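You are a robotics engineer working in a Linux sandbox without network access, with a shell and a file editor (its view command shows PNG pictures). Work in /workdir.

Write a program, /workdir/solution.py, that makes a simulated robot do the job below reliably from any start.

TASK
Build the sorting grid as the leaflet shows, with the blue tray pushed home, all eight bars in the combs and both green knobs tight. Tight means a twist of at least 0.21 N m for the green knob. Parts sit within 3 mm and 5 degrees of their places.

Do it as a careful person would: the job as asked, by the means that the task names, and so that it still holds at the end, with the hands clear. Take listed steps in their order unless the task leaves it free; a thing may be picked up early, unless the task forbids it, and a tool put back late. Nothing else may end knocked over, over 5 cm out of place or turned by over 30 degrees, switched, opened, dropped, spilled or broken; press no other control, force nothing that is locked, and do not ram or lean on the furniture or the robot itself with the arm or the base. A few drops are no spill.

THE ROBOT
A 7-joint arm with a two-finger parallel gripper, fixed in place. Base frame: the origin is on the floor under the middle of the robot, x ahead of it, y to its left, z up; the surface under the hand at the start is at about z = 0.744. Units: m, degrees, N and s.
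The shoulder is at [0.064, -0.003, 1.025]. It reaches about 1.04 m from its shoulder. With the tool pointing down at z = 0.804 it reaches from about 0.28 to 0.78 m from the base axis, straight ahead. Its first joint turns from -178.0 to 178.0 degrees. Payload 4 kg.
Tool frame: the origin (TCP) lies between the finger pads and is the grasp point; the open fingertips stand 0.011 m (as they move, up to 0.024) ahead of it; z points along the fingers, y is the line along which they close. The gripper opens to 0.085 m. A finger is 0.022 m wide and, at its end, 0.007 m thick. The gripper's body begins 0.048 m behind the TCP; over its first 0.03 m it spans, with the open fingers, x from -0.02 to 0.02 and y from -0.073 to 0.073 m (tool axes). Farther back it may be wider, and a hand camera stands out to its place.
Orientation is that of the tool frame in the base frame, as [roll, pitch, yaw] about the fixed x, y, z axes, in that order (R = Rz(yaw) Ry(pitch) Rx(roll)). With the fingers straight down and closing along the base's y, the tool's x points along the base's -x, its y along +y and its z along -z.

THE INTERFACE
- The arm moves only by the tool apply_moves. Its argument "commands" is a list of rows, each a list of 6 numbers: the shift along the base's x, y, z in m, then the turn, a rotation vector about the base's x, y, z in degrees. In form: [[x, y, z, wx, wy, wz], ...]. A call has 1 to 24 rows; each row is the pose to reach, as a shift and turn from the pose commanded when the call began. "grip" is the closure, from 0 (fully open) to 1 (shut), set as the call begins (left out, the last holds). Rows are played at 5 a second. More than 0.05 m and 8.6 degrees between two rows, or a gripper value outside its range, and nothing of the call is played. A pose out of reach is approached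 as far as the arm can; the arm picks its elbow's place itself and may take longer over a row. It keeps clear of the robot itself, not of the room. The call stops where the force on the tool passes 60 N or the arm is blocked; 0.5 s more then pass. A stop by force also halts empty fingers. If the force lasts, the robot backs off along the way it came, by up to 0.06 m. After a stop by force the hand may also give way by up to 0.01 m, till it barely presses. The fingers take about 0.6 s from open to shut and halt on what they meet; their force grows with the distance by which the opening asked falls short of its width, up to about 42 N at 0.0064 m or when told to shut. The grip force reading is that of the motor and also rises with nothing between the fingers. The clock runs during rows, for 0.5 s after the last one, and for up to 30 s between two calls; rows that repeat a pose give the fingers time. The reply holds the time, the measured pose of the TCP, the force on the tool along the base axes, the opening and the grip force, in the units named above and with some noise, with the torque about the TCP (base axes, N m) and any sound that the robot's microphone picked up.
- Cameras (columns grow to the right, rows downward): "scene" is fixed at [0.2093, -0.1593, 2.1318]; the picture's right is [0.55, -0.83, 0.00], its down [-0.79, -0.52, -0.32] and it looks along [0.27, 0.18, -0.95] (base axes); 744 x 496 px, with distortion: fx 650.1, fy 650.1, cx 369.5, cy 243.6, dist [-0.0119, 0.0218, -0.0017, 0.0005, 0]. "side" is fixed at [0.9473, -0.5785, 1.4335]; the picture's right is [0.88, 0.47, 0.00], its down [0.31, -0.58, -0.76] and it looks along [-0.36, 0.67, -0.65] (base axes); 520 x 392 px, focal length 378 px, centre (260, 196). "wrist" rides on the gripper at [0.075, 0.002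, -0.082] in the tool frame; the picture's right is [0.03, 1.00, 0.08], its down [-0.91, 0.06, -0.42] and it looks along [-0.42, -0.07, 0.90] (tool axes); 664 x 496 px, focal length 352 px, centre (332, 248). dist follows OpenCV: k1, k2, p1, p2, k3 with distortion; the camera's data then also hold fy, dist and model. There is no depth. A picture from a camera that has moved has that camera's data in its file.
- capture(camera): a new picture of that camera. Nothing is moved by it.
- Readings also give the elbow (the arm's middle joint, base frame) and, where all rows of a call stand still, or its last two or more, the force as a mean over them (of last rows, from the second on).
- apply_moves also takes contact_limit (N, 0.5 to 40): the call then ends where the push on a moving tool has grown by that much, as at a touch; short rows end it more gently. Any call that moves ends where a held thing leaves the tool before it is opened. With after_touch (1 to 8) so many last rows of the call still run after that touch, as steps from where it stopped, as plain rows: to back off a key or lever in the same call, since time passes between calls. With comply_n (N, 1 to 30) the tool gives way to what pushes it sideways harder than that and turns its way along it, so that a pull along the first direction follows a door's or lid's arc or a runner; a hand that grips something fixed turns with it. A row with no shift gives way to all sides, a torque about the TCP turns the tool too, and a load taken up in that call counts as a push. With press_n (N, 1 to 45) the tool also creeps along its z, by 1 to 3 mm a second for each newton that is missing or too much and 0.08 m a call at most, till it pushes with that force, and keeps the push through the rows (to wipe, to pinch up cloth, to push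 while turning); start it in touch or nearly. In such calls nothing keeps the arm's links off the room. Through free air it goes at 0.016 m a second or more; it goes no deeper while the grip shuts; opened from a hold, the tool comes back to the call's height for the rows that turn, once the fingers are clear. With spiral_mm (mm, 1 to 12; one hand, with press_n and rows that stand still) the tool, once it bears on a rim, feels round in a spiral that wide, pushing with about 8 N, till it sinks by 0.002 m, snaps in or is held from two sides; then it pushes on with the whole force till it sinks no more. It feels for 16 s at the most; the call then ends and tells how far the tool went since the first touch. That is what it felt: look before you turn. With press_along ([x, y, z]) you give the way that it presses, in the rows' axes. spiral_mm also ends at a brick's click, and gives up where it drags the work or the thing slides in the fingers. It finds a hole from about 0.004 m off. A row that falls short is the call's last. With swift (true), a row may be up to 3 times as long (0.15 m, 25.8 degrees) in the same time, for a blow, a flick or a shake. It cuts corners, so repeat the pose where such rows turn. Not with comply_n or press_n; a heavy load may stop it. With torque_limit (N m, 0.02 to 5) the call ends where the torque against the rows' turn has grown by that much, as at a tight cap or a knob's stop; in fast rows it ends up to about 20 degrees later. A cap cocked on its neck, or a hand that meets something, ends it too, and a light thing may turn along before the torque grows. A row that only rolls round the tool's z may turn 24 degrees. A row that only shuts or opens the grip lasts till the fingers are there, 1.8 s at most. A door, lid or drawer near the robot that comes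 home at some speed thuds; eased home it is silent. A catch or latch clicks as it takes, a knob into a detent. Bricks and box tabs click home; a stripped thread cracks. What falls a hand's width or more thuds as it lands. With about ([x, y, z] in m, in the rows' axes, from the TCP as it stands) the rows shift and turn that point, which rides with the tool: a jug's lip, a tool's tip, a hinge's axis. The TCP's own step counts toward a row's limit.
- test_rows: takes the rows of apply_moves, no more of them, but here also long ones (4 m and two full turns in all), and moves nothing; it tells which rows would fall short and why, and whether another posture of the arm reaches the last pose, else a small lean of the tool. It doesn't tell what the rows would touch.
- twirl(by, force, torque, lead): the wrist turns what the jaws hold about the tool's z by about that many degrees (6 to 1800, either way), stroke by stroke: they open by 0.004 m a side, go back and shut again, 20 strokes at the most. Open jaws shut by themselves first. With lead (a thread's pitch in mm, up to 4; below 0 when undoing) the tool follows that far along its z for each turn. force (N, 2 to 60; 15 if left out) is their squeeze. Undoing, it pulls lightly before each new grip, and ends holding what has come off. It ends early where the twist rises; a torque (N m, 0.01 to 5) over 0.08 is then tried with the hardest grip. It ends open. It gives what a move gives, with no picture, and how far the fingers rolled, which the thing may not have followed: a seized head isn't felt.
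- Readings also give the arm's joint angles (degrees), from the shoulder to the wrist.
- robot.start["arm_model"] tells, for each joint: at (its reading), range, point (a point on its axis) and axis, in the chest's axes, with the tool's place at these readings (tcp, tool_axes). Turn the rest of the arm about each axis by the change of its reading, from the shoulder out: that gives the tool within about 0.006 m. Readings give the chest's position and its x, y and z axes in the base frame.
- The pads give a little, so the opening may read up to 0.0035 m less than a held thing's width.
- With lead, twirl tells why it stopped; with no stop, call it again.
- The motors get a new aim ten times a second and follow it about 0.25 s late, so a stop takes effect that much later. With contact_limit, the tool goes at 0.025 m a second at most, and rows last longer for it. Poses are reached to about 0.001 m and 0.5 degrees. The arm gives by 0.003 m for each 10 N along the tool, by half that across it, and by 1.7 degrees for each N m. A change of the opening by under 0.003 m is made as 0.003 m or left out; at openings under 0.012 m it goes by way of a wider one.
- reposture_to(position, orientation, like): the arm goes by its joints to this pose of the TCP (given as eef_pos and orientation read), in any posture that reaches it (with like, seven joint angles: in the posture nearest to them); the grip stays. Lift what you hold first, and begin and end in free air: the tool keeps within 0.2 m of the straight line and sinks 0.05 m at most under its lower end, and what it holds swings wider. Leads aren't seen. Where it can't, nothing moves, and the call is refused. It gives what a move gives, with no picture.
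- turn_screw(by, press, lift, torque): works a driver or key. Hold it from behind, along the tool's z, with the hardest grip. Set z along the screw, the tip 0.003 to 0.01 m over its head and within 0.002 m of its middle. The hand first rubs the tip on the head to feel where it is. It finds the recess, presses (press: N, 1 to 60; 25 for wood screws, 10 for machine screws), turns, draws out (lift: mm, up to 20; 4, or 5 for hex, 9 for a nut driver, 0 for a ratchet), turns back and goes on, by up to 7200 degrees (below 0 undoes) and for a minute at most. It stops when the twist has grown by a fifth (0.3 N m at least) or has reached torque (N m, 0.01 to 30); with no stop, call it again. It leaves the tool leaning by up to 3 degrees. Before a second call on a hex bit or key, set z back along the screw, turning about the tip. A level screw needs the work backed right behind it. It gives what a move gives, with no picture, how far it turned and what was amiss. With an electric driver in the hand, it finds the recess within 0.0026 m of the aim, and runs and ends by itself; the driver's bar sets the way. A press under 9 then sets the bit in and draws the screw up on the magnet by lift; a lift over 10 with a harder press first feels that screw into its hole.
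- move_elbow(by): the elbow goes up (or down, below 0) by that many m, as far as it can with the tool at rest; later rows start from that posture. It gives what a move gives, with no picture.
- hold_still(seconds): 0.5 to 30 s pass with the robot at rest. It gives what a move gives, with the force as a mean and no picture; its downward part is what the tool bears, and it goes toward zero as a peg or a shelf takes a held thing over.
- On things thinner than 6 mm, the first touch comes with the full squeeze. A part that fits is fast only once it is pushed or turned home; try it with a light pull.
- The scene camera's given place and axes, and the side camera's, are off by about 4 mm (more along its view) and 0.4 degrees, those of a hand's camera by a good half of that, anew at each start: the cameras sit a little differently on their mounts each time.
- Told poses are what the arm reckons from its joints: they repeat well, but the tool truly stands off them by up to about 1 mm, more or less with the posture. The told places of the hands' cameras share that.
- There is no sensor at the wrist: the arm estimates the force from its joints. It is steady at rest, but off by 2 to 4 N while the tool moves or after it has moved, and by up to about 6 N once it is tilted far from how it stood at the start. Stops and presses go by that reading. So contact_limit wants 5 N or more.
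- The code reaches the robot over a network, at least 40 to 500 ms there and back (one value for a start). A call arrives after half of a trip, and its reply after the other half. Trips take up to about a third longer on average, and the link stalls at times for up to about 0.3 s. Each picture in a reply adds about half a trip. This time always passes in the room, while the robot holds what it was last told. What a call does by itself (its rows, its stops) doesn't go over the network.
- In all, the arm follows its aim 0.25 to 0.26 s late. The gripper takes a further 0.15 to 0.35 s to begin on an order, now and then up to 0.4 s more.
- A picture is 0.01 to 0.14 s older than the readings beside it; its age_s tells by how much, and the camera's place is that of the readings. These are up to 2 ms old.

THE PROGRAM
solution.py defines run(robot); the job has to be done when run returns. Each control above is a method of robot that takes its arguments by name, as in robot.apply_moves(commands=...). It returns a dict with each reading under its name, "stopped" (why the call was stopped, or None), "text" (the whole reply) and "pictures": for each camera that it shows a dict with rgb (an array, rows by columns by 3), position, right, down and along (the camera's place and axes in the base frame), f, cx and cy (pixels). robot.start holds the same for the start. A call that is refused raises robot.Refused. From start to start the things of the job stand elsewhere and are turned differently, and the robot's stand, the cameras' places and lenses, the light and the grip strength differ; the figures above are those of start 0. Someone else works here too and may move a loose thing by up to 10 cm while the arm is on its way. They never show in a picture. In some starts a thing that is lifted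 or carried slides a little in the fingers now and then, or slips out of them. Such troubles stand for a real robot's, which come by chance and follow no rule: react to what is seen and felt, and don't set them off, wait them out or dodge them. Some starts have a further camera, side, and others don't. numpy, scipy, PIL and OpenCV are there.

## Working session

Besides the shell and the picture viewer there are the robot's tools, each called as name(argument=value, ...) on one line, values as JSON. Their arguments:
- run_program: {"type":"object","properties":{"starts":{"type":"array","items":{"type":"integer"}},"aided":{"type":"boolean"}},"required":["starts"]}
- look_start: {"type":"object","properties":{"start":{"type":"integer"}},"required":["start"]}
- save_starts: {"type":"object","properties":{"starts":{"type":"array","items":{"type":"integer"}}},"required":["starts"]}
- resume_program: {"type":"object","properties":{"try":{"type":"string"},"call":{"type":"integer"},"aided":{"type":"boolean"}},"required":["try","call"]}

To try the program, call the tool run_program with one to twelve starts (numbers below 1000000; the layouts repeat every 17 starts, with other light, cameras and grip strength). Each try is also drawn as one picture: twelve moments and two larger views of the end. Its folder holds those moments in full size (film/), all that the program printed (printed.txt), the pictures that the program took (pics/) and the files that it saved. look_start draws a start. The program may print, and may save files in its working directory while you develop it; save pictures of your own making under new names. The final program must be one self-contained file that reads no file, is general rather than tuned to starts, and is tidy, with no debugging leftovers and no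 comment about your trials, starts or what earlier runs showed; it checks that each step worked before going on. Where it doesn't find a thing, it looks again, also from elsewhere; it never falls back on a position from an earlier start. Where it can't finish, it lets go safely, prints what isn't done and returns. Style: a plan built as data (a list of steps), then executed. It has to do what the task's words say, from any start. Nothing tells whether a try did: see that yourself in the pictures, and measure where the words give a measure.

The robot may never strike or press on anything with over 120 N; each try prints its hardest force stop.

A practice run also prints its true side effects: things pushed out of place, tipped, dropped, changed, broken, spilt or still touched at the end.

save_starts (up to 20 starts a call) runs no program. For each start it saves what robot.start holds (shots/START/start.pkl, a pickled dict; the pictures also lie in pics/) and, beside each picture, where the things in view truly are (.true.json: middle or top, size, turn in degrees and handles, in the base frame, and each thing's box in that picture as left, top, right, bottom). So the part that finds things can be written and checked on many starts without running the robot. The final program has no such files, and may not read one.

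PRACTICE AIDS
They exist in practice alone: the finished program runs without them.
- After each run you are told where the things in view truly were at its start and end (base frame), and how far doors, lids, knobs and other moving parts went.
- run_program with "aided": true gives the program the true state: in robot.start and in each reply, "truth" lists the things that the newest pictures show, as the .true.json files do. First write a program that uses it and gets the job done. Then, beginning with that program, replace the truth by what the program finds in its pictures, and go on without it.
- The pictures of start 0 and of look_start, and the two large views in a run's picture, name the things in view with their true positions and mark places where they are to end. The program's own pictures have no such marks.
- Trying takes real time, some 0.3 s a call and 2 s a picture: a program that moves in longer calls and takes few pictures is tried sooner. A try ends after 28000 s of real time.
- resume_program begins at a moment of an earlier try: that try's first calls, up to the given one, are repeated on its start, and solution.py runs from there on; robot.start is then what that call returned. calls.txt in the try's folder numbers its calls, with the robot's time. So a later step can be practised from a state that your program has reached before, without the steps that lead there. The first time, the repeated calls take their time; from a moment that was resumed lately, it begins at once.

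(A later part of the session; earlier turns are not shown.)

```bash
cd /workdir && cat src/40_arm.py src/50_bench.py src/55_scout.py
```

```text
# ---------------------------------------------------------------------------- the arm

MAST, MAST_RADIUS = np.array([-0.05, 0.175, 0]), 0.027      # the upright on the robot's own stand


def from_mast(a, b):
    """How far the line from a to b stays from the mast."""
    a, way = level(a), level(b - a)
    return norm(a + way * np.clip((MAST - a) @ way / (way @ way + 1e-12), 0, 1) - MAST) - MAST_RADIUS


def pointing(chain, direction):
    """The turn about z (the lesser of the two) and then about y that points z this way, and the axes after them."""
    local = direction @ chain
    about_z = wrap(2 * bearing(local)) / 2
    about_y = np.degrees(np.arctan2(local @ heading(about_z), local[2]))
    return about_z, about_y, chain @ turn(Z, about_z) @ turn(Y, about_y)


def closure(opening):
    return float(np.clip(1 - opening / FULL_OPENING, 0, 1))


def between(start, end, step=0.04, degrees=7.5):
    """Evenly spaced poses that lead from start to end."""
    distance, angle = start.gap(end)
    count = int(max(distance / step, angle / degrees)) + 1
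    return [start.nudged(start.twist_to(end) * (k + 1) / count) for k in range(count)]


def through(stops, step=0.04, degrees=7.5):
    return [pose for a, b in zip(stops, stops[1:]) for pose in between(a, b, step, degrees)]


class Arm:
    """Moves the tool and keeps the last readings."""

    def __init__(self, robot):
        self.robot = robot
        model, chest = robot.start["arm_model"], np.array(robot.start["chest position"])
        point = np.array(model["point"]) + chest
        self.shoulder = np.r_[point[0, :2], point[1, 2]]
        self.upper, self.fore = norm(point[3] - point[1]), norm(point[5] - point[3])
        self.hand = norm(model["tcp"] + chest - point[5])
        self.limits = np.array(model["range"], float)
        self.read(robot.start)
        self.aim = self.pose

    def read(self, reply):
        self.pose = Pose(reply["eef_pos"], Rotation.from_euler("xyz", reply["orientation"], degrees=True).as_matrix())
        self.joints = np.array(reply["joint angles"])
        self.opening = reply["grip_width"]
        self.force = np.array(reply.get("mean force", reply["ft_force"]))
        self.stopped, self.text = reply.get("stopped"), reply.get("text", "")

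    def call(self, control, aim=None, **arguments):
        """Rows count from the pose last commanded, which the arm meets to the nearest mm: self.aim keeps track of it."""
        try:
            self.read(getattr(self.robot, control)(**arguments))
        except self.robot.Refused as refusal:
            raise Trouble(f"{control} was refused: {refusal}")
        aim = self.pose if aim is None or self.stopped else aim
        lean = rotation_vector(aim.R @ self.pose.R.T)
        lean *= min(1, np.radians(0.45) / (norm(lean) + 1e-9))
        self.aim = Pose(self.pose.p + np.clip(aim.p - self.pose.p, -0.55 * MM, 0.55 * MM), rotation(lean) @ self.pose.R)

    def posture(self, pose, spare=1):
        """Joint angles for this pose, with the elbow as high as the mast allows and so many degrees to spare; else None."""
        wrist = pose.p - self.hand * pose.z
        way = wrist - self.shoulder
        bend = (way @ way - self.upper ** 2 - self.fore ** 2) / (2 * self.upper * self.fore)
        if not np.cos(np.radians(self.limits[3, 1] - 0.5 - spare)) < bend < 0.95:
            return None
        if min(from_mast(wrist, pose.p) - 0.08, from_mast(wrist, pose @ (0.09, 0, -0.09)) - 0.035) < 0:
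            return None
        along = (self.upper ** 2 - self.fore ** 2 + way @ way) / (2 * norm(way))
        up = axes(Z, way)[:, 0] * np.sqrt(self.upper ** 2 - along ** 2)
        for aside in (0, 15, -15, 30, -30, 50, -50):
            elbow = self.shoulder + along * unit(way) + turn(way, aside) @ up
            if min(from_mast(self.shoulder, elbow), from_mast(elbow, wrist)) < 0.075:
                continue
            swing, raised, chain = pointing(turn(Z, bearing(way)), elbow - self.shoulder)
            swivel, bent, chain = pointing(chain, wrist - elbow)
            roll, nod, chain = pointing(chain, pose.z)
            joints = np.array([wrap(swing + bearing(way)), raised, -swivel, bent, -roll, nod, -bearing(-pose.x @ chain)])
            if ((joints > self.limits[:, 0] + spare) & (joints < self.limits[:, 1] - spare)).all() and abs(joints[6]) < 174 - 4 * spare:
                return joints
        return None

    def pose_of(self, joints):
        swing, raised, swivel, elbow, roll, nod, spin = joints
        return (Pose(self.shoulder, turn(Z, swing) @ turn(Y, raised) @ turn(Z, -swivel))
                @ Pose(self.upper * Z, turn(Y, elbow) @ turn(Z, -roll))
                @ Pose(self.fore * Z, turn(Y, nod) @ turn(Z, 180 - spin)) @ Pose(self.hand * Z))

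    def swing(self, pose):
        """Goes to the pose joint by joint, through free air."""
        joints = self.posture(pose)
        if joints is None:
            raise Trouble("a pose is out of reach")
        self.call("reposture_to", pose, position=pose.p.tolist(), like=joints.tolist(),
                  orientation=Rotation.from_matrix(pose.R).as_euler("xyz", degrees=True).tolist())

    def follow(self, poses, laden=False, **options):
        """Plays the poses as rows. Tells whether it got to the last one without a stop. A laden arm may lag."""
        for first in range(0, len(poses), 24):
            part = poses[first:first + 24]
            rows = [[*(pose.p - self.aim.p), *np.degrees(rotation_vector(pose.R @ self.aim.R.T))] for pose in part]
            self.call("apply_moves", part[-1], commands=np.round(rows, 6).tolist(), **options)
            if self.stopped or norm(self.pose.p - part[-1].p) > (0.025 if laden else 0.006):
                return False
            if laden:
                self.aim = part[-1]
        return True

    def straight(self, pose, step=0.03, **options):
        return self.follow(between(self.aim, pose, step), **options)

    def feel(self, pose, step=0.005, limit=6):
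        """Goes slowly to the pose, unless it touches something on the way."""
        return self.straight(pose, step, contact_limit=limit)

    def grip(self, opening):
        self.call("apply_moves", self.aim, commands=[[0.0] * 6] * 3, grip=closure(opening))


# ---------------------------------------------------------------------------- what is known of the bench

COUNTS = {"frame": 1, "tray": 1, "strip": 2, "comb": 2, "knob": 2, "bar": 8, "rack": 2}
PARTS = ("tray", "strip", "comb", "knob", "bar")
BOARD_TOP = 7.8 * MM


def whole_hand(tool, opening):
    return Thing("hand", tool, shape=hand_shape(round(min(opening, FULL_OPENING), 3), True))


class Bench:
    """The things found so far. Fixtures and wood (points on boards and cardboard) are only kept clear of."""

    def __init__(self):
        self.table, self.size, self.white = TABLE_ABOUT, 1.0, None
        self.things, self.fixtures, self.wood = [], [Thing("stand", Pose())], np.zeros((0, 3))
        self.frame = self.outline = None
        self.gone = []

    def of_kind(self, kind):
        return [thing for thing in self.things if thing.kind == kind]

    def loose(self, *kinds):
        return [thing for thing in self.things if thing.kind in kinds and thing not in self.frame.riders]

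    def forget(self, thing):
        self.things.remove(thing)
        self.gone.append(thing)

    def search(self, views, centre, half, kinds=COUNTS, least=0.0, height=0.0):
        """Looks in these pictures for the things that are missing, at this height over the table."""
        area, floor = TopView(centre, half), self.table + height
        for kind in kinds:
            known, found = self.of_kind(kind), []
            if len(known) >= COUNTS[kind]:
                continue
            count = COUNTS[kind] if kind == "rack" else 2 * COUNTS[kind] + 2
            for rough in sightings(kind, views, area, floor, self.size, self.white, count, self.things):
                shown = best_views(rough, views, 5)
                if shown and not any(same_place(thing, rough) for thing in known):
                    thing = best_fit(rough, ways_to_lie(rough, shown, floor), shown, self.things, self.table)
                    doubts = sum(other.kind == kind and same_place(thing, other) for other in self.gone)
                    thing.trust = trust(thing, shown, self.things, self.white) - 0.5 * doubts
                    found.append(thing)
            found = sorted((thing for thing in found if thing.trust > least), key=lambda thing: -thing.trust)
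            self.things += [thing for thing in distinct(known + found) if thing not in known][:COUNTS[kind] - len(known)]

    def measure(self, thing, views, least=0.0, freedom=None):
        """Fits a loose thing anew, or forgets it if it is not there."""
        lifts, yaws = (0, 7, -7) if thing.kind in ("bar", "knob") else (0,), (0, 12, 24) if thing.kind == "knob" else (0,)
        poses = [thing.pose @ upright(0 * Z, yaw) + lift * MM * Z for lift in lifts for yaw in yaws]
        thing.pose = best_fit(thing, poses, views, self.things, self.table, freedom).pose
        thing.trust = trust(thing, views, self.things, self.white)
        if thing.trust < least:
            self.forget(thing)
        return thing.trust >= least

    def map_wood(self, views, centre, half):
        area, top = TopView(centre, half), self.table + BOARD_TOP
        wooden = likeness("wood", area.colours(views, top, self.white, [self.frame]), self.white) > 0.6
        cells = np.argwhere(ndimage.binary_opening(wooden, iterations=2))[:, ::-1]
        elsewhere = np.abs(self.wood - centre)[:, :2].max(1) > half - 0.01
        self.wood = np.vstack([self.wood[elsewhere], area.place(cells[(cells % 2 == 0).all(1)]) + top * Z])

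    def calibrate(self, views):
        """Finds how the camera truly sits, the size of the parts and the height of the table."""
        steady = copy.copy(views[-1])
        steady.rgb, steady.sway = sum(view.rgb for view in views) / len(views), np.zeros(6)
        pads = Thing("pads", steady.tool, shape=pads_shape(steady.opening))
        fit(self.things, views, self.things, blurs=(8, 5, 3, 2, 1.5, 1, 1), resize=True, calibrate=True, fixed=[(pads, steady)])
        self.frame.pose = upright(self.frame.pose.p, bearing(self.frame.pose.x))
        fit([self.frame], best_views(self.frame, views, 6), self.things, STANDING)
        self.table, self.size = self.frame.pose.p[2], self.frame.size

    def map_leaflets(self, views):
        points = landmarks(views)
        away = norm(level(points - self.frame.pose.p))
        self.fixtures += leaning_sheets(points[(np.abs(points[:, 2] - self.table - 0.17) < 0.135) & (away > 0.12) & (away < 0.45)], self.table)

    def map_table(self, views):
        self.map_wood(views, self.frame.pose.p, 0.6)
        self.outline = cv2.convexHull(np.vstack([thing.corners() for thing in self.things])[:, :2].astype(np.float32))

    def on_table(self, thing):
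        return all(cv2.pointPolygonTest(self.outline, (x, y), True) > 0.005 for x, y, _ in thing.corners().tolist())

    def obstacles(self, centre, reach, but=(), wood=True):
        """Points on all that stands near the centre."""
        points = [thing.skin() for thing in self.things + self.fixtures if thing not in but]
        points = np.vstack(points + [self.wood] * wood)
        return points[norm(level(points - centre)) < reach]

    def lying_on(self, thing):
        """The loose parts that would be lifted with this one."""
        lifted = [thing.at(thing.pose + lift * MM * Z) for lift in (6, 14, 24)]
        return [other for other in self.loose(*PARTS) if other is not thing and min(up.gap(other.skin()) for up in lifted) < -1.5 * MM]


# ---------------------------------------------------------------------------- moving about and looking

CLEAR_HEIGHT = 0.115        # over the table: above the finished grid
# The survey's pictures: distance from the shoulder, the tool's lean, and bearings from that of the frame.
SURVEY = ((0.70, 30, (0, 18, 36, 54)), (0.52, 20, (45, 15)), (0.33, 10, (60, 30, 0, -30, -60)),
          (0.52, 20, (-15, -45)), (0.70, 30, (-54, -36, -18)))


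class Scout:
    """Takes the hand through free air and keeps the bench up to date with the hand camera."""

    def __init__(self, robot):
        self.robot, self.arm, self.bench = robot, Arm(robot), Bench()
        self.mount = Mount(2.5 * MM, 0.25)
        self.eye = self.arm.pose.inverse() @ View(self.capture("wrist"), self.mount).told      # a mean over all pictures
        self.pictures_taken = 0
        self.held = self.hold = None        # the thing in the hand, and its pose in the tool's frame
        self.frame_views = None

    def capture(self, camera):
        return self.robot.capture(camera=camera)["pictures"][camera]

    def picture(self):
        picture = self.capture("wrist")
        told = View(picture, self.mount).told
        self.pictures_taken += 1
        self.eye = self.eye.nudged(self.eye.twist_to(self.arm.pose.inverse() @ told) / self.pictures_taken)
        view = View(picture, self.mount, told @ self.eye.inverse(), self.arm.opening)
        if self.held:
            self.held.move(view.tool @ self.hold)
        return view

    def outwards(self, point):
        return unit(level(point - self.arm.shoulder))

    def load(self, tool):
        """The hand at this pose, with what it holds."""
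        return [whole_hand(tool, self.arm.opening)] + ([self.held.at(tool @ self.hold)] if self.held else [])

    def lowest(self, tool):
        return min(thing.corners()[:, 2].min() for thing in self.load(tool))

    def raised(self, tool, height):
        """The pose, lifted till all of the load is this high over the table, and kept in reach."""
        tool += max(0, self.bench.table + height - self.lowest(tool)) * Z
        shifted = (tool + shift * self.outwards(tool.p) for shift in (0, -0.015, 0.015, -0.03, 0.03, -0.06, 0.06))
        return next((pose for pose in shifted if self.arm.posture(pose) is not None), tool)

    def route(self, goal, height):
        """Up, across as the joints would go, and down."""
        arm, floor = self.arm, self.bench.table + height
        start, end = self.raised(arm.aim, height), self.raised(goal, height)
        first, last = arm.posture(start), arm.posture(end)
        if last is None:
            raise Trouble("a pose is out of reach")
        first = arm.joints if first is None else first
        across = [arm.pose_of(joints) for joints in np.linspace(first, last, int(np.abs(last - first).max() / 21) + 2)[1:-1]]
        stops = [arm.aim, start, *(pose + max(0, floor - self.lowest(pose)) * Z for pose in across), end, goal]
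        return [pose for a, b in zip(stops, stops[1:]) for pose in between(a, b) + [b] * (b in (start, end, goal))]

    def travel(self, goal):
        """Goes to a pose by a way that leads over everything."""
        arm = self.arm
        tall = np.vstack([thing.skin()[::3] for thing in self.bench.fixtures])
        for height in CLEAR_HEIGHT + np.array([0, 0.05, 0.1, 0.17]):
            route = self.route(goal, height)
            aloft = [pose for pose in route if self.lowest(pose) > self.bench.table + height - MM]
            if all(thing.gap(tall, 0.02) > 0.015 for pose in aloft for thing in self.load(pose)):
                break
        end = self.raised(goal, height)
        split = max(i for i, pose in enumerate(route) if norm(pose.p - end.p) < 1e-6) + 1
        arrived = arm.follow(route[:split])
        self.check_hold()
        if not arrived and "held thing" in (arm.stopped or ""):
            return self.travel(goal)
        if not arrived and norm(arm.force) > 30:
            raise Trouble("the hand met something on its way")
        if not arrived or np.abs(arm.posture(end) - arm.joints)[[0, 2, 6]].max() > 25:
            self.regain_posture(end, needed=not arrived)
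        if norm(goal.p - end.p) > MM and not arm.follow(between(arm.aim, goal, 0.03) + [goal]):
            self.check_hold()
            raise Trouble("the hand did not get to its place")
        self.check_hold()

    def regain_posture(self, pose, needed):
        try:
            self.arm.swing(pose)
        except Trouble:
            if needed:
                raise

    def check_hold(self):
        if self.held and self.arm.opening < 5 * MM:
            thing, self.held = self.held, None
            thing.move(self.arm.pose @ self.hold)
            if thing is not self.bench.frame:
                self.bench.forget(thing)
            raise Dropped(f"the {thing.kind} slipped out of the fingers")

    def pictures_from(self, poses):
        views = []
        for pose in filter(None, poses):
            try:
                self.travel(pose)
                views.append(self.picture())
            except Dropped:
                raise
            except Trouble as trouble:
                print(f"Skipping a picture: {trouble}")
        if not views:
            raise Trouble("there is no place to look from")
        return views

    def viewpoint(self, target, aside, distance, yaw):
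        """A pose from which the camera sees the target, slanting from this side as far as the arm allows."""
        out = self.outwards(target)
        points = self.bench.obstacles(target, 0.45, [self.held], wood=False)
        for pull, facing, more in itertools.product((0, 0.3, -0.3, 0.6, -0.6, 1.0), (yaw, bearing(out), yaw + 180), (0, 0.07)):
            way = unit(Z + aside + 0.2 * heading(facing) - pull * out)
            tool = axes(heading(facing), -way) @ turn(Y, 15)
            pose = Pose(target + way * (distance + more) - tool @ self.eye.p, tool)
            if self.arm.posture(pose) is not None and all(thing.gap(points, 0.03) > 0.02 for thing in self.load(pose)):
                return pose
        return None

    def look_at(self, target, across, distance, yaw=None):
        """Two pictures of the target, one from each side."""
        yaw = bearing(self.arm.pose.x) if yaw is None else yaw
        poses = filter(None, (self.viewpoint(target, side * unit(level(across)), distance, yaw) for side in (-0.42, 0.42)))
        return self.pictures_from(sorted(poses, key=lambda pose: norm(pose.p - self.arm.pose.p)))

    def sweep(self, towards):
        """Pictures of the whole bench."""
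        poses = []
        for distance, lean, bearings in SURVEY:
            for out in (heading(bearing(self.outwards(towards)) + angle) for angle in bearings):
                tool = axes(out, np.tan(np.radians(lean)) * out - Z)
                poses.append(Pose(level(self.arm.shoulder) + distance * out + (self.bench.table + 0.46) * Z - tool @ self.eye.p, tool))
        return self.pictures_from(pose for pose in poses if self.arm.posture(pose) is not None)

    def survey(self):
        """Finds the frame, calibrates the camera on the large parts, and then finds the rest."""
        bench = self.bench = Bench()
        scene = View(self.capture("scene"), Mount(4 * MM, 0.4))
        centre = scene.pose.p + scene.pose.z * (bench.table - scene.pose.p[2]) / scene.pose.z[2]
        for rough in sightings("frame", [scene], TopView(centre, 0.36), bench.table, 1.0, table_white([scene]), 1):
            centre = rough.pose.p
        self.arm.straight(self.raised(self.arm.aim, 0.34), grip=0.0)
        views = self.sweep(centre)
        bench.white = table_white(views)
        bench.frame = find_frame(views, TopView(centre, 0.5), bench.white)
        bench.things, bench.table, bench.size = [bench.frame], bench.frame.pose.p[2], bench.frame.size
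        centre, ahead = bench.frame.point(0, 0, 40), bearing(self.outwards(centre))
        close = self.pictures_from(self.viewpoint(centre, 0 * Z, 0.28, ahead + yaw) for yaw in (-135, -45, 45, 135))
        fit([bench.frame], close, (), STANDING)
        bench.search(views, centre, 0.6, ("tray", "strip", "comb"), least=-1.5)
        bench.calibrate(views + close)
        for thing in bench.loose(*PARTS):
            bench.measure(thing, best_views(thing, views, 5))
        bench.search(views, centre, 0.64)
        bench.map_table(views)
        out = self.outwards(centre)
        behind = (self.viewpoint(centre + 0.2 * out + 0.06 * Z, side * np.cross(Z, out) - 0.9 * out, 0.48, ahead) for side in (0.4, 0, -0.4))
        bench.map_leaflets(self.pictures_from(behind))
        self.frame_views = bench.frame.pose, close
        return bench.frame.match > 0.55

    def find(self, kind):
        """The loose things of a kind. If none is known: a look where one was last, on the frame, then everywhere."""
        bench = self.bench
        for last in [thing for thing in bench.gone if thing.kind == kind][:-3:-1]:
            if not bench.loose(kind):
                spot = level(last.pose.p) + bench.table * Z
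                bench.search(self.look_at(spot, np.cross(Z, self.outwards(spot)), 0.4), spot, 0.3)
        if not bench.loose(kind):
            self.search_frame(kind, self.look_at_frame())
        if not bench.loose(kind):
            views = self.sweep(bench.frame.pose.p)
            bench.search(views, bench.frame.pose.p, 0.64)
            if not bench.loose(kind):
                bench.search(views, bench.frame.pose.p, 0.64, [kind], least=-3)
        if not bench.loose(kind):
            raise Trouble(f"no loose {kind} is to be seen")
        return bench.loose(kind)

    def search_frame(self, kind, views):
        for height in (10, 40, 58):
            self.bench.search(views, self.bench.frame.pose.p, 0.18, [kind], height=height * MM)

    def inspect(self, thing):
        """Measures a loose thing and its neighbours from close by. Tells whether it is there."""
        bench, centre = self.bench, thing.middle()
        along = self.outwards(centre) if thing.kind == "knob" else thing.pose.y if thing.kind == "tray" else thing.pose.x
        yaw = bearing(along if along @ self.outwards(centre) > 0 or thing.kind == "tray" else -along)
        views = self.look_at(centre, np.cross(Z, along), 0.26, yaw)
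        for other in [thing] + [other for other in bench.loose(*PARTS, "rack") if other is not thing]:
            if other is thing or all(view.sees(other.corners()).all() for view in views) and norm(other.middle() - centre) < 0.13:
                bench.measure(other, views, 0.5 if other is thing else -1)
        bench.search(views, centre, 0.24, least=1)
        bench.map_wood(views, centre, 0.09)
        return thing in bench.things

    def look_at_frame(self):
        """Measures the frame anew, wherever it has got to, and returns the pictures."""
        bench, frame = self.bench, self.bench.frame
        for distance in (0.25, 0.42, 0.25):
            views = self.look_at(frame.point(0, 0, 55), frame.pose.y, distance)
            frame.move(upright(level(frame.pose.p) + bench.table * Z, bearing(frame.pose.x)))
            guess = frame.pose
            fit([frame], views, bench.things, STANDING, (6, 3, 1.5, 1))
            if frame.match < 0.5:
                frame.move(recognise(*self.frame_views, views, guess.p, bench.white))
                fit([frame], views, bench.things, STANDING, (8, 5, 3, 1.5, 1))
            if frame.match < 0.5:
                frame.move(guess)
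            elif distance < 0.3 and norm(frame.pose.p - guess.p) < 0.04:
                self.frame_views = frame.pose, views
                return views
        raise Trouble("the frame is not to be seen")
```

```bash
cd /workdir && cat src/60_grasp.py src/70_hands.py; sed -n 15,38p src/34_find.py
```

```text
# ---------------------------------------------------------------------------- choosing a grasp

# Where the pads take each kind of thing (mm): middle, the axis that runs across the pads, the width between them,
# how far under the middle the fingertips may reach, and the shifts along the axis that are allowed.
Grip = collections.namedtuple("Grip", "middle axis width depths shifts")
GRIPS = {
    "frame": Grip((78.6, 4, 32), Y, 36.3, (18, 12), (0,)),
    "tray": Grip((0, -92, 22), Y, 15.5, (12, 3), (0,)),
    "comb": Grip((0, 7.6, 10), X, 37, (8, 1), (0, 17, -17, 34, -34, 50, -50)),
    "strip": Grip((0, 7.5, 6), X, 37, (4, 2), (0, 17, -17, 34, -34, 50, -50)),
    "knob": Grip((0, 0, 15), X, 30.5, (7, 2), (0,)),
    "bar": Grip((0, 0, 0), X, 11.7, (4.3, 3.3, 2.4), (0, 10, -10, 20, -20, 32, -32, 45, -45, 60, -60)),
}
# swivel: closing the fingers only turns the thing, for a better grasp afterwards.
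Grasp = collections.namedtuple("Grasp", "tool hold opening width swivel cost")


def signed(*sizes):
    return (0, *(sign * size for size in sizes for sign in (1, -1)))


def pinch(pitch, depth, width):
    """The tool's pose in a frame with x along the thing and z down, whose origin is the middle of the pads' touch."""
    slope, low = np.tan(np.radians(abs(pitch))) + 1e-9, -np.sign(pitch)
    middle = (min(depth / slope, 22 * MM * np.hypot(1, slope) - depth * slope) - depth * slope) / 2
    return Pose((low * middle, 0, depth), turn(Y, pitch)) @ Pose((-low * 11 * MM, 0, -tip_ahead(width)))


@functools.lru_cache(None)
def grasp_options(kind):
    """Rows of cost, shift, yaw, pitch, roll and skew, the plainest first."""
    yaws = range(0, 360, 36) if kind == "knob" else (0, 180)
    leans = [(roll, 0) for roll in (signed(4, 8, 15) if kind in ("bar", "comb", "strip", "tray") else (0,))]
    leans += [(0, skew) for skew in signed(20, 35, 48)[1:] if kind == "bar"]
    options = itertools.product(GRIPS[kind].shifts, yaws, signed(7, 14, 21, 28, 35, 42), leans)
    return sorted((abs(shift) / 10 + abs(pitch) / 7 + abs(roll) / 3 + (skew and 9 + abs(skew) / 10), shift, yaw, pitch, roll, skew)
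                  for shift, yaw, pitch, (roll, skew) in options)


class Planner:
    """Finds grasps that the arm reaches and that touch nothing else, at the thing and where it is to go."""

    def __init__(self, arm, bench):
        self.arm, self.bench = arm, bench

    def course_for(self, thing, hold, courses, spare=1):
        """Of these lists of poses for a held thing, the one that suits the arm best; None if it can follow none."""
        opening, found = GRIPS[thing.kind].width * MM * thing.size, []
        points = self.bench.obstacles(courses[0][-1].p, 0.3, [thing], wood=False)
        for course in courses:
            tools = [pose @ hold.inverse() for pose in course]
            postures = [self.arm.posture(tool, spare) for tool in tools]
            if any(joints is None for joints in postures) or thing.kind == "knob" and angle_between(hold.z, -Z) > 4:
                continue
            spins = np.array(postures)[:, 6]
            if np.abs(np.diff(spins)).max() < 120 and all(whole_hand(tool, opening).gap(points) > -MM for tool in tools):
                found.append((np.abs(spins).max() + np.ptp(spins), course))
        return min(found, key=lambda pair: pair[0], default=(0, None))[1]

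    def grasp(self, thing, courses, avoid=(), side=1):
        """The best grasp. avoid lists tool poses that have failed; side tells which of the frame's blocks to take."""
        grip, scale, best = GRIPS[thing.kind], MM * thing.size, None
        middle = np.array(grip.middle) * (side, 1, 1)
        points, width = self.bench.obstacles(thing.middle(), 0.3, [thing]), grip.width * scale
        if thing.kind == "strip":
            points = points[(np.abs((points - thing.middle()) @ thing.pose.R)[:, :2] > np.array([74, 21]) * scale).any(1)]
        onward = {}
        for plain, shift, yaw, pitch, roll, skew in grasp_options(thing.kind):
            if best and plain >= best.cost:
                break
            touch = Pose((middle + shift * grip.axis) * scale, turn(Z, yaw) @ axes(grip.axis, -Z))
            lined_up = thing.pose @ touch @ Pose(R=turn(Z, skew) @ turn(X, roll))
            for rank, depth in enumerate(grip.depths):
                pads = pinch(pitch, depth * scale, width)
                tool, hold = lined_up @ pads, (touch @ pads).inverse()
                joints = self.arm.posture(tool)
                if joints is None or self.arm.posture(tool + 0.04 * Z) is None:
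                    break
                cost = plain + 1.5 * rank + abs(joints[6]) / 180 + 4 * sum(tool.gap(other)[0] < 0.012 and tool.gap(other)[1] < 25 for other in avoid)
                if skew:
                    cost += sum(6 * ramp(thing.at(thing.pose @ touch @ upright(-2 * MM * Z, skew * share) @ touch.inverse()).gap(points), MM, -2 * MM)
                                for share in (0.5, 1))
                across = (width + 22 * MM * abs(heading(skew)[1])) / heading(skew)[0]
                if best and cost >= best.cost:
                    continue
                squeeze, opening = min((self.squeeze(tool, across + spare, width, points) + extra, across + spare)
                                       for spare, extra in ((14 * MM, 0), (7 * MM, 0.8)))
                cost += squeeze
                if cost < (best.cost if best else 99):
                    key = shift, yaw, pitch
                    if key not in onward:
                        onward[key] = self.onward_cost(thing, hold, courses)
                    cost += 0 if skew else onward[key]
                    if cost < (best.cost if best else 99):
                        best = Grasp(tool, hold, opening, width, bool(skew), cost)
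        return best

    def onward_cost(self, thing, hold, courses):
        """High if the thing would have to be put down and taken anew; lowest if the camera ends facing outwards."""
        if not courses:
            return 0
        course = self.course_for(thing, hold, courses, 3)
        if course is None:
            return 99 if thing.kind == "frame" else 10
        return abs(self.arm.posture(course[-1] @ hold.inverse())[6]) / (60 if thing.kind == "tray" else 200)

    def squeeze(self, tool, opening, width, points):
        """The cost of how close the open hand comes to other things."""
        if min(whole_hand(tool, w).corners()[:, 2].min() for w in (opening, width)) < self.bench.table + 0.6 * MM:
            return 99
        low = points[:, 2] < tool.p[2] + 0.015
        gap = whole_hand(tool + 1.5 * MM * Z, opening).gap(points[low & (norm(points - tool.p) < 0.04 + opening / 2)], 3 * MM) / MM
        high = -1 if gap < -2.5 else whole_hand(tool, opening).gap(points[~low], 10 * MM) / MM
        return 99 if high < 0 else (3 - gap) ** 2 * 0.6 + (10 - high) * 0.4


# ---------------------------------------------------------------------------- picking and placing

def lane_of(frame):
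    """The space that the tray needs in front of the frame."""
    return Thing("lane", frame.pose, frame.size)


class Handler(Scout):
    """Picks things up, measures them in the hand and puts them down."""

    def __init__(self, robot):
        super().__init__(robot)
        self.failed, self.held_shape = [], None

    @property
    def planner(self):
        return Planner(self.arm, self.bench)

    def fetch(self, kind, courses, only=None):
        """Takes a loose thing of this kind so that it can follow one of the courses, and returns that course."""
        bench, passed_over = self.bench, []
        for _ in range(10):
            if only and only not in bench.things:
                raise Trouble(f"the {kind} is no longer there")
            thing = only or min(self.find(kind), key=lambda thing: (passed_over.count(thing), len(bench.lying_on(thing)),
                                                                    thing.trust < 1, norm(thing.pose.p - bench.frame.pose.p)))
            if not self.inspect(thing):
                continue
            on_top = bench.lying_on(thing)
            grasp = None if on_top else self.planner.grasp(thing, courses, self.failed)
            if grasp is None:
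                if only or thing in passed_over or len(bench.loose(kind)) == 1:
                    self.make_room(thing, on_top)
                passed_over.append(thing)
            elif self.pick(thing, grasp):
                if not courses:
                    return None
                course = self.planner.course_for(thing, self.hold, courses)
                if course:
                    return course
                self.set_aside()
        raise Trouble(f"no {kind} could be picked up")

    def make_room(self, thing, on_top):
        """Moves away a part that keeps the hand from this one."""
        beside = [other for other in self.bench.loose(*PARTS) if other is not thing and thing.gap(other.skin(), 0.03) < 0.02]
        for other in on_top + beside:
            if not self.bench.lying_on(other) and self.planner.grasp(other, None, self.failed):
                self.fetch(other.kind, None, other)
                return self.set_aside()
        raise Trouble(f"the hand can't get at the {thing.kind}")

    def pick(self, thing, grasp):
        """Tells whether the thing is now held and lifted."""
        arm = self.arm
        if not self.seize(thing, grasp):
            return False
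        self.held_shape = shape_as_seen(thing, self.picture()) if thing.kind == "tray" else HELD_BAR if thing.kind == "bar" else None
        start, before = arm.aim, arm.force
        self.rise(0.012, 3 * MM)
        if before[2] - arm.force[2] > 10:
            arm.straight(start, 3 * MM)
            self.let_go()
            raise Trouble(f"the {thing.kind} is stuck")
        self.rise(0.038, 0.012)
        self.gauge(self.picture())
        return True

    def seize(self, thing, grasp):
        """Tells whether the fingers have shut on the thing."""
        arm, tool = self.arm, grasp.tool
        back = unit(Z - tool.y * tool.y[2])
        if abs(arm.opening - grasp.opening) > 1.5 * MM:
            arm.grip(grasp.opening)
        self.travel(tool + 0.04 * back)
        seen = thing.at(thing.pose)
        view = self.picture()
        others = [other for other in self.bench.things if other is not thing]
        fit([seen], [view], others, spread((2, 2, 0.3), (0.01, 0.01, 2)), (8, 4, 2, 1.5))
        if seen.match < 0.3 or norm(seen.pose.p - thing.pose.p) > 4 * MM:
            self.failed.append(tool)
            return False
        tool += seen.pose @ thing.pose.local(tool.p) - tool.p
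        arm.feel(tool + 0.014 * back)
        if not arm.stopped:
            arm.feel(tool, 2 * MM)
        if arm.pose.p[2] > tool.p[2] + 2 * MM:
            return self.give_up_grasp(tool, back)
        if arm.stopped:
            arm.straight(arm.aim + 1.5 * MM * back)
        arm.grip(0)
        if grasp.swivel or abs(arm.opening - grasp.width) > 3.5 * MM:
            thing.pose = tool @ grasp.hold if grasp.swivel else thing.pose
            arm.grip(max(arm.opening, grasp.width) + 8 * MM)
            return self.give_up_grasp(tool, back)
        self.held, self.hold = thing, grasp.hold
        return True

    def give_up_grasp(self, tool, back):
        self.failed.append(tool)
        self.arm.straight(self.arm.aim + 0.04 * back, 0.015)
        return False

    def rise(self, height, step):
        self.arm.straight(self.arm.aim + height * Z, step)
        self.check_hold()

    def gauge(self, view):
        """Measures how the held thing sits between the pads."""
        thing, pads = self.held, view.tool @ Pose(0.018 * Z)
        freedom = spread((3, 1, 3), (0.7, 4, 0.7)) if thing.kind in ("comb", "strip") else spread((3, 0.3, 1.5), (0.3, 4, 0.3))
        slips = [(0, 0, 0), (5, 0, 0), (-5, 0, 0), (0, 4, 0), (0, 0, 6), (0, 0, -6), (10, 0, 0), (-10, 0, 0), (0, 0, 13), (0, 0, -13)]
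        tried = []
        for x, z, pitch in slips:
            slipped = pads @ Pose((x * MM, 0, z * MM), turn(Y, pitch))
            tried.append(Thing(thing.kind, slipped @ pads.inverse() @ thing.pose, thing.size, self.held_shape))
            fit(tried[-1:], [view], (), freedom, (7, 4, 2.5, 1.5), pivot=slipped)
        best = max(tried, key=lambda trial: trial.match + 0.07 * (trial is tried[0]))
        moved, turned = (best.pose @ thing.pose.inverse() @ pads).gap(pads)
        if thing.kind == "tray" and moved < 1.5 * MM and turned < 2:        # so little of it shows that this tells nothing
            return
        thing.move(best.pose)
        thing.match, self.hold = best.match, view.tool.inverse() @ best.pose

    def bring(self, pose, about=(0, 0, 0), step=0.005, turning=True):
        """Feels its way till the held thing is at the pose. Without turning, only its point about (mm) gets there."""
        arm, about = self.arm, np.array(about) * MM * self.held.size
        tool = pose @ self.hold.inverse()
        if not turning:
            tool = Pose(arm.pose.p + pose @ about - arm.pose @ self.hold @ about, arm.aim.R)
        arrived = arm.feel(tool, step)
        self.check_hold()
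        return arrived or "held thing" in (arm.stopped or "") and arm.feel(tool, step)

    def let_go(self, spare=0.012):
        """Opens a little and draws the hand back."""
        arm = self.arm
        self.held.move(arm.pose @ self.hold)
        self.held = None
        arm.grip(arm.opening + spare)
        arm.straight(arm.aim + 0.03 * unit(Z - arm.pose.y * arm.pose.y[2]), 0.01)

    def set_down(self, pose):
        """Lowers the held thing from over the pose till it stands, and lets go."""
        if self.bring(pose + 0.008 * Z):
            self.bring(pose + -0.002 * Z, step=1.5 * MM, turning=False)
        self.let_go(0.008)

    def set_aside(self):
        """Puts the held part on a free spot of the table, where it is easy to pick up."""
        bench, thing = self.bench, self.held
        points = np.vstack([bench.obstacles(bench.frame.pose.p, 1, [thing]), lane_of(bench.frame).skin()[:0 if thing.kind == "tray" else None]])
        tree, floor = cKDTree(level(points)), bench.table - thing.boxes()[:, 2].min()
        spots = bench.frame.pose @ np.array([(x, y, 0) for x, y in itertools.product(np.arange(-0.46, 0.47, 0.02), repeat=2)])
        options = []
        for spot, room in zip(spots, tree.query(level(spots))[0]):
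            reach = norm(level(spot - self.arm.shoulder))
            for yaw in range(0, 360, 30) if room > 0.015 and 0.28 < reach < 0.68 else ():
                parked = thing.at(upright(level(spot) + floor * Z, bearing(bench.frame.pose.x) + yaw))
                around = tree.query(level(parked.skin()[::7]), distance_upper_bound=0.03)[0].min()
                if around > 0.006 and bench.on_table(parked):
                    options.append((norm(spot - thing.pose.p) - 20 * min(around, 0.025) + abs(reach - 0.48), parked.pose))
        for _, pose in sorted(options, key=lambda option: option[0]):
            tool = pose @ self.hold.inverse()
            if self.arm.posture(tool) is not None and whole_hand(tool, self.arm.opening + 0.012).gap(points) > 3 * MM:
                self.travel(tool + 0.04 * Z)
                return self.set_down(pose)
        raise Trouble(f"there is no free spot for the {thing.kind}")


def likeness(kind, rgb, white):
    """How much a colour is that of this kind of thing."""
    logs = np.log((rgb + 4) / (white + 4))
    light = logs[..., 1]
    red, blue = logs[..., 0] - light, logs[..., 2] - light
    if kind == "frame":
        return ramp(light, -0.05, -0.35) * ramp(abs(red - blue), 0.3, 0.15) - 2 * ramp(red, 0.05, 0.18)
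    if kind == "tray":
        return ramp(blue - red, 0.25, 0.55) * ramp(blue, 0.05, 0.2)
    if kind == "comb":
        return ramp(light, -0.35, -0.7) * ramp(abs(red - blue), 0.4, 0.2)
    if kind == "strip":
        return ramp(0.5 * light - blue - red, 0.15, 0.5) * ramp(red, -0.25, -0.1) * ramp(blue, -0.15, -0.4)
    if kind == "knob":
        return ramp(-red, 0.12, 0.35) * ramp(-blue, 0.05, 0.22)
    if kind == "bar":
        return logs.min(-1)
    return ramp(red - blue, 0.1, 0.3)


class TopView:
    """A square of the table as seen from straight above, put together from pictures."""
```

```bash
cd /workdir && cat src/80_job.py
```

```text
# ---------------------------------------------------------------------------- the steps of the job

TRAY_HOME = -3.4            # mm along the frame's y
TRAY_LIFT = 9.5             # mm over the table: midway in the play between the frame's floor and its rail
TRAY_NOSE = (0, TRAY_DEEP, 0)
SEAT_HEIGHTS = {"comb": 48.0, "strip": 65.9, "knob": 75.3}
BAR_SEAT = 12.0             # mm over a comb's underside
THREAD_LEAD, TIGHT = 1.25, 0.32


class Job(Handler):
    """Each step tells whether it is done, by what it has seen or felt afterwards."""

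    def __init__(self, robot):
        super().__init__(robot)
        self.built = {}

    def in_frame(self, x, y, z, yaw=0):
        frame = self.bench.frame
        return frame.pose @ upright(np.array([x, y, z]) * MM * frame.size, yaw)

    def seat(self, kind, place):
        """Where a part belongs. The place is a side (1 or -1), or a bar's slot (0 to 7)."""
        if kind == "tray":
            return self.in_frame(0, TRAY_HOME, FLOOR_TOP)
        if kind == "bar":
            right, left = (self.built["comb", side].point(side * (place - 3.5) * PITCH, 18, BAR_SEAT) for side in (1, -1))
            return upright((right + left) / 2, bearing(right - left))
        return self.in_frame(place * PIN_ROW, 0, SEAT_HEIGHTS[kind], 90 * place)

    def sits(self, part, place):
        seat = self.seat(part.kind, place)
        along = angle_between(part.pose.x, seat.x)
        if part.kind == "bar":
            return norm(part.pose.p - seat.p) < 3.2 * MM and min(along, 180 - along) < 2.8
        return norm(part.pose.p - seat.p) < 2.7 * MM and (part.kind == "knob" or along < 2.5 and angle_between(part.pose.z, Z) < 4.5)

    def build_in(self, part, place):
        self.built[part.kind, place] = part
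        self.bench.frame.riders.append(part)

    def review(self, part, place):
        """Looks at a part that was just put in. Tells whether it sits at its place."""
        bench = self.bench
        before = bench.frame.pose
        views = self.look_at_frame()
        part.pose = bench.frame.pose @ before.inverse() @ part.pose
        if not bench.measure(part, views, -2.5, spread((0.5, 10, 0.1), (0.01, 0.01, 0.3)) if part.kind == "tray" else None):
            self.search_frame(part.kind, views)
        return part in bench.things and self.sits(part, place)

    def count_bars(self):
        """Goes by the last pictures of the frame: does steel show all along a slot, or the tray under it?"""
        bench, views = self.bench, self.frame_views[1]
        for slot in range(8):
            bar = Thing("bar", self.seat("bar", slot), bench.size)
            streaks, tints = zip(*(sheen(bar, np.linspace(-55, 55, 23), [view], (), bench.white) for view in views))
            if ("bar", slot) in self.built:
                if min(tints) > 0.55:
                    bench.frame.riders.remove(self.built["bar", slot])
                    bench.forget(self.built.pop(("bar", slot)))
            elif min(streaks) > 0.7 and max(tints) < 0.35:
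                twins = [other for other in bench.loose("bar") if same_place(bar, other)]
                bench.things = [thing for thing in bench.things if thing not in twins] + [bar]
                if bench.measure(bar, views, -9) and self.sits(bar, slot):
                    self.build_in(bar, slot)

    def sight(self):
        """Measures the held part and the frame in one picture, so that the camera's own errors cancel.

        Tells whether the frame is where it was. The tray is held too far from the frame for that.
        """
        frame, view = self.bench.frame, self.picture()
        self.gauge(view)
        if self.held.kind == "tray":
            return True
        before = frame.pose
        fit([frame], [view], self.bench.things, spread((3, 3, 0.1), (0.01, 0.01, 1)), (6, 3, 1.5, 1))
        if frame.match < 0.45:
            frame.move(before)
        return frame.match >= 0.45

    def approach(self, goal, heights):
        """Brings the held part down over a pose given in the frame's axes, through these heights, looking on the way."""
        frame = self.bench.frame
        for _ in range(3):
            self.travel(self.raised(frame.pose @ goal @ self.hold.inverse(), CLEAR_HEIGHT))
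            if self.sight():
                break
            self.look_at_frame()
        for height in heights:
            if not self.bring(frame.pose @ goal + height * Z):
                raise Trouble(f"the {self.held.kind} met something on its way")
            self.sight()
        if (frame.pose @ goal).gap(self.held.pose)[1] > 0.6:
            self.bring(frame.pose @ goal + heights[-1] * Z)

    def blockers(self, space, margin=MM):
        return [part for part in self.bench.loose(*PARTS) if part.kind != "tray" and space.gap(part.skin()) < margin]

    def frame_goal(self):
        """A pose for the frame, near where it stands, in which the tray can be slid in."""
        bench, frame = self.bench, self.bench.frame
        fixed = bench.obstacles(frame.pose.p, 0.4, [frame, *bench.loose(*PARTS)], wood=False)
        around = bench.obstacles(frame.pose.p, 0.2, [frame, *bench.loose("bar", "knob")])
        around = around[around[:, 2] > bench.table + 4 * MM]

        def cost(pose):
            moved = frame.at(pose)
            studs = [Pose(moved.point(side * PIN_ROW, 0, 110), axes(pose.y, -Z)) for side in (1, -1)]
            if angle_between(pose.y, self.outwards(pose.p)) > 60 or lane_of(moved).gap(fixed) < 0 \
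                    or any(self.arm.posture(tool) is None for tool in studs):
                return 99
            return 2 * len(self.blockers(lane_of(moved))) + 30 * ramp(norm(level(moved.point(0, -260, 0) - self.arm.shoulder)), 0.18, 0.12)

        if cost(frame.pose) < 10:
            return frame.pose
        square = bearing(frame.pose.x) + 90 * round(wrap(bearing(self.outwards(frame.pose.p)) - bearing(frame.pose.y)) / 90)
        options = []
        for x, y, yaw in itertools.product(signed(0.012, 0.024, 0.04), signed(0.012, 0.024, 0.04, 0.07), signed(7, 14, 24)):
            pose = upright(frame.pose.p, square) @ upright((x, y, 0), yaw)
            gap = frame.at(pose).gap(around, 0.015)
            if gap > 0:
                crowding = 400 * (0.015 - gap) + 3 * len(self.blockers(frame.at(pose), 4 * MM))
                options.append((cost(pose) + crowding + 1500 * (x * x + y * y) + abs(yaw) / 20, pose))
        price, pose = min(options, key=lambda option: option[0], default=(99, None))
        if price >= 99:
            raise Trouble("there is no room to turn the frame")
        return pose

    def swing_course(self, goal, side, angle):
        """The frame's poses as one side block is raised over the neighbours, swung round and put down again."""
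        frame = self.bench.frame
        block = np.array(GRIPS["frame"].middle) * (side, 1, 1) * MM * frame.size
        raised = Pose(np.array([side * 34, 0, 87]) * MM * frame.size).turned(Y, -side * 14, block)
        flat = [upright(frame.pose.p + share * (goal.p - frame.pose.p), bearing(frame.pose.x) + share * angle) for share in np.linspace(0, 1, 25)]
        return [frame.pose + 0.048 * Z, *(pose @ raised for pose in flat), goal + 0.048 * Z, goal + 0.01 * Z, goal, goal]

    def turn_frame(self, goal):
        """The frame is too heavy to stay level in the fingers, so its far side is kept low over the frame's own spot."""
        arm, frame = self.arm, self.bench.frame
        points = self.bench.obstacles(goal.p, 0.3, [frame])
        angle, options = (bearing(goal.x) - bearing(frame.pose.x)) % 360, []
        for side, way in itertools.product((1, -1), (angle, angle - 360)):
            course = self.swing_course(goal, side, way)
            grasp = self.planner.grasp(frame, [course], self.failed, side)
            if grasp:
                sagged = [pose.turned(Y, -side * 12, grasp.hold.inverse().p) for pose in course[1:-4]]
                gap = min(frame.at(pose).gap(points, 0.02) for pose in sagged)
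                options.append((grasp.cost - 300 * gap + abs(way) / 90, grasp, course))
        _, grasp, course = min(options, key=lambda option: option[0], default=(0, None, None))
        if grasp is None or not self.seize(frame, grasp):
            raise Trouble("the frame could not be picked up")
        path = through([arm.aim] + [pose @ grasp.hold.inverse() for pose in course], 0.008, 4)
        if not arm.follow(path, laden=True):
            self.check_hold()
            reached = np.argmin([norm(pose.p - arm.pose.p) for pose in path])
            arm.follow(through([arm.aim] + path[reached::-1]), laden=True)
        self.let_go()

    def clear_lane(self):
        """Sees to it that the frame's opening faces the robot, with nothing in front of it."""
        bench = self.bench
        for _ in range(6):
            goal = self.frame_goal()
            in_way = self.blockers(lane_of(bench.frame))
            if goal is not bench.frame.pose:
                in_way = bench.lying_on(bench.frame) + self.blockers(bench.frame.at(goal), 4 * MM)
            if in_way:
                self.fetch(in_way[0].kind, None, in_way[0])
                self.set_aside()
            elif goal is bench.frame.pose:
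                return True
            else:
                self.turn_frame(goal)
                self.look_at_frame()
        return False

    def find_mouth(self):
        """Feels for the frame's opening with the held tray's nose: a little higher, lower or aside after each stop."""
        gauged, handle = self.hold, np.array(GRIPS["tray"].middle) * MM * self.held.size
        for pitch, yaw in [(pitch, 0) for pitch in signed(0.7, 1.4)] + [(0, 0.8), (0, -0.8), (2.1, 0), (-2.1, 0)]:
            self.hold = gauged.turned(X, pitch, handle).turned(Z, yaw, handle)
            self.arm.straight(self.in_frame(0, -166, TRAY_LIFT) @ self.hold.inverse(), 5 * MM)
            if all(self.bring(self.in_frame(0, y, TRAY_LIFT), TRAY_NOSE, 2.5 * MM, turning=False) for y in (-162, -145)):
                return True
        self.hold = gauged
        self.arm.straight(self.in_frame(0, -166, TRAY_LIFT) @ self.hold.inverse(), 5 * MM)
        return False

    def slide_tray(self):
        """Slides the tray in as far as the hand can hold on to it."""
        bench, frame = self.bench, self.bench.frame

        def is_in(tray):
            x, y, z = frame.pose.local(tray.pose.p) / MM / frame.size
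            return abs(x) < 8 and -135 < y < 5 and z < 14 and angle_between(tray.pose.x, frame.pose.x) < 5

        if not any(map(is_in, bench.loose("tray"))) and self.clear_lane():
            outside = self.in_frame(0, -170, TRAY_LIFT)
            self.fetch("tray", [[outside + 0.03 * Z, outside, self.in_frame(0, -26, TRAY_LIFT)]])
            tray = self.held
            self.approach(frame.pose.inverse() @ outside, (0.03, 0.004))
            if not self.find_mouth():
                self.set_down(self.in_frame(0, -168, 0))
                raise Trouble("the tray did not go into the frame")
            if not all(self.bring(self.in_frame(0, y, TRAY_LIFT), (0, -FRAME_DEEP - y, 0), turning=False) for y in (-120, -80, -26)):
                self.arm.straight(self.arm.aim + -3 * MM * frame.pose.y)
            self.let_go()
            bench.measure(tray, self.look_at_frame(), -2.5)
        return any(map(is_in, bench.loose("tray")))

    def push_tray(self):
        """Pushes the handle with the shut fingers till the tray meets the back wall."""
        arm, frame, tray = self.arm, self.bench.frame, self.find("tray")[0]

        def behind(y):
            return Pose(frame.point(0, y - HANDLE_END, 16) - 11 * MM * frame.pose.y + tip_ahead(0) * Z, axes(frame.pose.y, -Z))

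        out = frame.pose.local(tray.pose.p)[1] / MM / frame.size
        arm.grip(3 * MM)
        self.travel(behind(out - 10) + 0.035 * Z)
        if arm.feel(behind(out - 10)) and arm.feel(behind(TRAY_HOME - 4), 2 * MM, 9):
            arm.feel(behind(TRAY_HOME + 2), MM, 7)
        arm.straight(arm.aim + -0.01 * frame.pose.y)
        arm.straight(arm.aim + 0.06 * Z)
        arm.grip(0.05)
        tray.pose = self.seat("tray", 0)
        if self.review(tray, 0):
            self.build_in(tray, 0)
        return ("tray", 0) in self.built

    def astray(self, kind):
        """A loose part of this kind that lies on or in the frame, if any."""
        frame = self.bench.frame
        inside = np.array([FRAME_WIDE, FRAME_DEEP]) * MM * frame.size
        return next((part for part in self.bench.loose(kind) if (np.abs(frame.pose.local(part.middle())[:2]) < inside).all()), None)

    def lay_on_pins(self, kind, side):
        """Lowers a comb or a strip over the stud and the pins of one side."""
        arm, frame, seat = self.arm, self.bench.frame, self.seat(kind, side)
        part = self.astray(kind)
        if part and self.review(part, side):
            self.build_in(part, side)
            return True
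        over = frame.point(0, 0, STUD_TOP + 4)[2] - seat.p[2]
        goal = frame.pose.inverse() @ seat
        self.fetch(kind, [[seat + over * Z, seat]], self.astray(kind))
        part = self.held
        self.approach(goal, (over + 0.002,))
        seat = frame.pose @ goal
        self.bring(seat + over * Z, turning=False)
        self.bring(seat + -1.5 * MM * Z, step=2 * MM, turning=False)
        for _ in range(2):
            if (arm.pose @ self.hold).p[2] > seat.p[2] + 1.5 * MM:
                arm.call("apply_moves", commands=[[0.0] * 6] * 3, press_n=9, spiral_mm=2.5, press_along=[0, 0, -1])
                self.check_hold()
        self.let_go()
        part.pose = seat
        if self.review(part, side):
            self.build_in(part, side)
        return (kind, side) in self.built

    def lay_bar(self, slot):
        """The fingers don't fit between the bars, so a bar is let go with its underside just inside the slots."""
        self.count_bars()
        if ("bar", slot) not in self.built:
            frame = self.bench.frame
            release = self.seat("bar", slot) + 9.5 * MM * frame.size * Z
            before = frame.pose
            course = self.fetch("bar", [[pose + 0.03 * Z, pose] for pose in (release, release @ upright(0 * Z, 180))], self.astray("bar"))
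            bar, goal = self.held, before.inverse() @ course[-1]
            self.approach(goal, (0.012,))
            self.bring(frame.pose @ goal + 0.006 * Z, turning=False)
            self.bring(frame.pose @ goal, step=1.5 * MM, turning=False)
            self.let_go(6 * MM)
            bar.pose = self.seat("bar", slot)
            self.review(bar, slot)
            self.count_bars()
        return ("bar", slot) in self.built

    def check_bars(self):
        return all(map(self.lay_bar, range(8)))

    def knob_on(self, side):
        """The knob that stands on this side's stud, if any."""
        seat = self.seat("knob", side).p
        return next((knob for knob in self.bench.loose("knob") if norm((knob.pose.p - seat - 3 * MM * Z) * (2, 2, 1)) < 0.009), None)

    def start_knob(self, side):
        """Stands a knob on the stud."""
        frame, seat = self.bench.frame, self.seat("knob", side)
        over, before = frame.point(0, 0, STUD_TOP + 4)[2] - seat.p[2], frame.pose
        course = self.fetch("knob", [[pose + over * Z, pose] for pose in (seat @ upright(0 * Z, yaw) for yaw in range(0, 360, 30))])
        goal = before.inverse() @ course[-1]
        self.approach(goal, (over + 0.002,))
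        seat = frame.pose @ goal
        self.bring(seat + over * Z, turning=False)
        self.bring(seat + 3 * MM * Z, step=1.5 * MM, turning=False)
        return self.held

    def screw_knob(self, side):
        """Turns a knob down on the stud till the wrist feels that it is tight."""
        arm = self.arm
        knob, tight = self.knob_on(side) or self.start_knob(side), False
        if self.held:
            arm.call("twirl", by=360, force=15, torque=TIGHT, lead=THREAD_LEAD)
        self.held = None
        arm.grip(0.046 * knob.size)
        tool = Pose(self.seat("knob", side).p + (tip_ahead(0.03) + 0.008) * Z, axes(self.outwards(knob.pose.p), -Z))
        if norm(tool.p - arm.pose.p) > 0.03:
            self.travel(tool + 0.04 * Z)
        for _ in range(5):
            arm.feel(Pose(tool.p, axes(arm.pose.x, -Z)))
            arm.call("twirl", by=720, force=15, torque=TIGHT, lead=THREAD_LEAD)
            tight = "torque" in (arm.stopped or "")
            if tight:
                break
        arm.straight(arm.aim + 0.04 * Z, 0.01)
        knob.pose = self.seat("knob", side)
        if self.review(knob, side) and tight:
            self.build_in(knob, side)
        return ("knob", side) in self.built

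    def recover(self):
        """Frees the hand after a step has failed, and looks where the frame is now."""
        if self.held:
            self.set_aside()
        if self.frame_views:
            self.look_at_frame()

    def withdraw(self):
        self.travel(self.raised(self.arm.aim, 0.22))
        return True


Step = collections.namedtuple("Step", "name action arguments")
SIDES = {"right": 1, "left": -1}
TRIES = 4


def make_plan():
    return [
        Step("find the parts", Job.survey, ()),
        Step("slide the tray into the frame", Job.slide_tray, ()),
        Step("push the tray home", Job.push_tray, ()),
        *(Step(f"put on the {name} comb", Job.lay_on_pins, ("comb", side)) for name, side in SIDES.items()),
        *(Step(f"lay in bar {8 - slot}", Job.lay_bar, (slot,)) for slot in range(7, -1, -1)),
        Step("check that no slot is empty", Job.check_bars, ()),
        *(Step(f"put on the {name} clamp strip", Job.lay_on_pins, ("strip", side)) for name, side in SIDES.items()),
        *(Step(f"tighten the {name} knob", Job.screw_knob, (side,)) for name, side in SIDES.items()),
        Step("take the hand away", Job.withdraw, ()),
    ]


def attempt(action, *arguments):
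    try:
        return action(*arguments)
    except Trouble as trouble:
        print(f"Trouble: {trouble}")
        return False


def carry_out(job, step):
    for _ in range(TRIES):
        if attempt(step.action, job, *step.arguments):
            return True
        attempt(job.recover)
    return False


def run(robot):
    job, plan = Job(robot), make_plan()
    for number, step in enumerate(plan):
        if not carry_out(job, step):
            attempt(job.withdraw)
            print("Not done: " + "; ".join(step.name for step in plan[number:]))
            return
    print("The sorting grid is built.")
```

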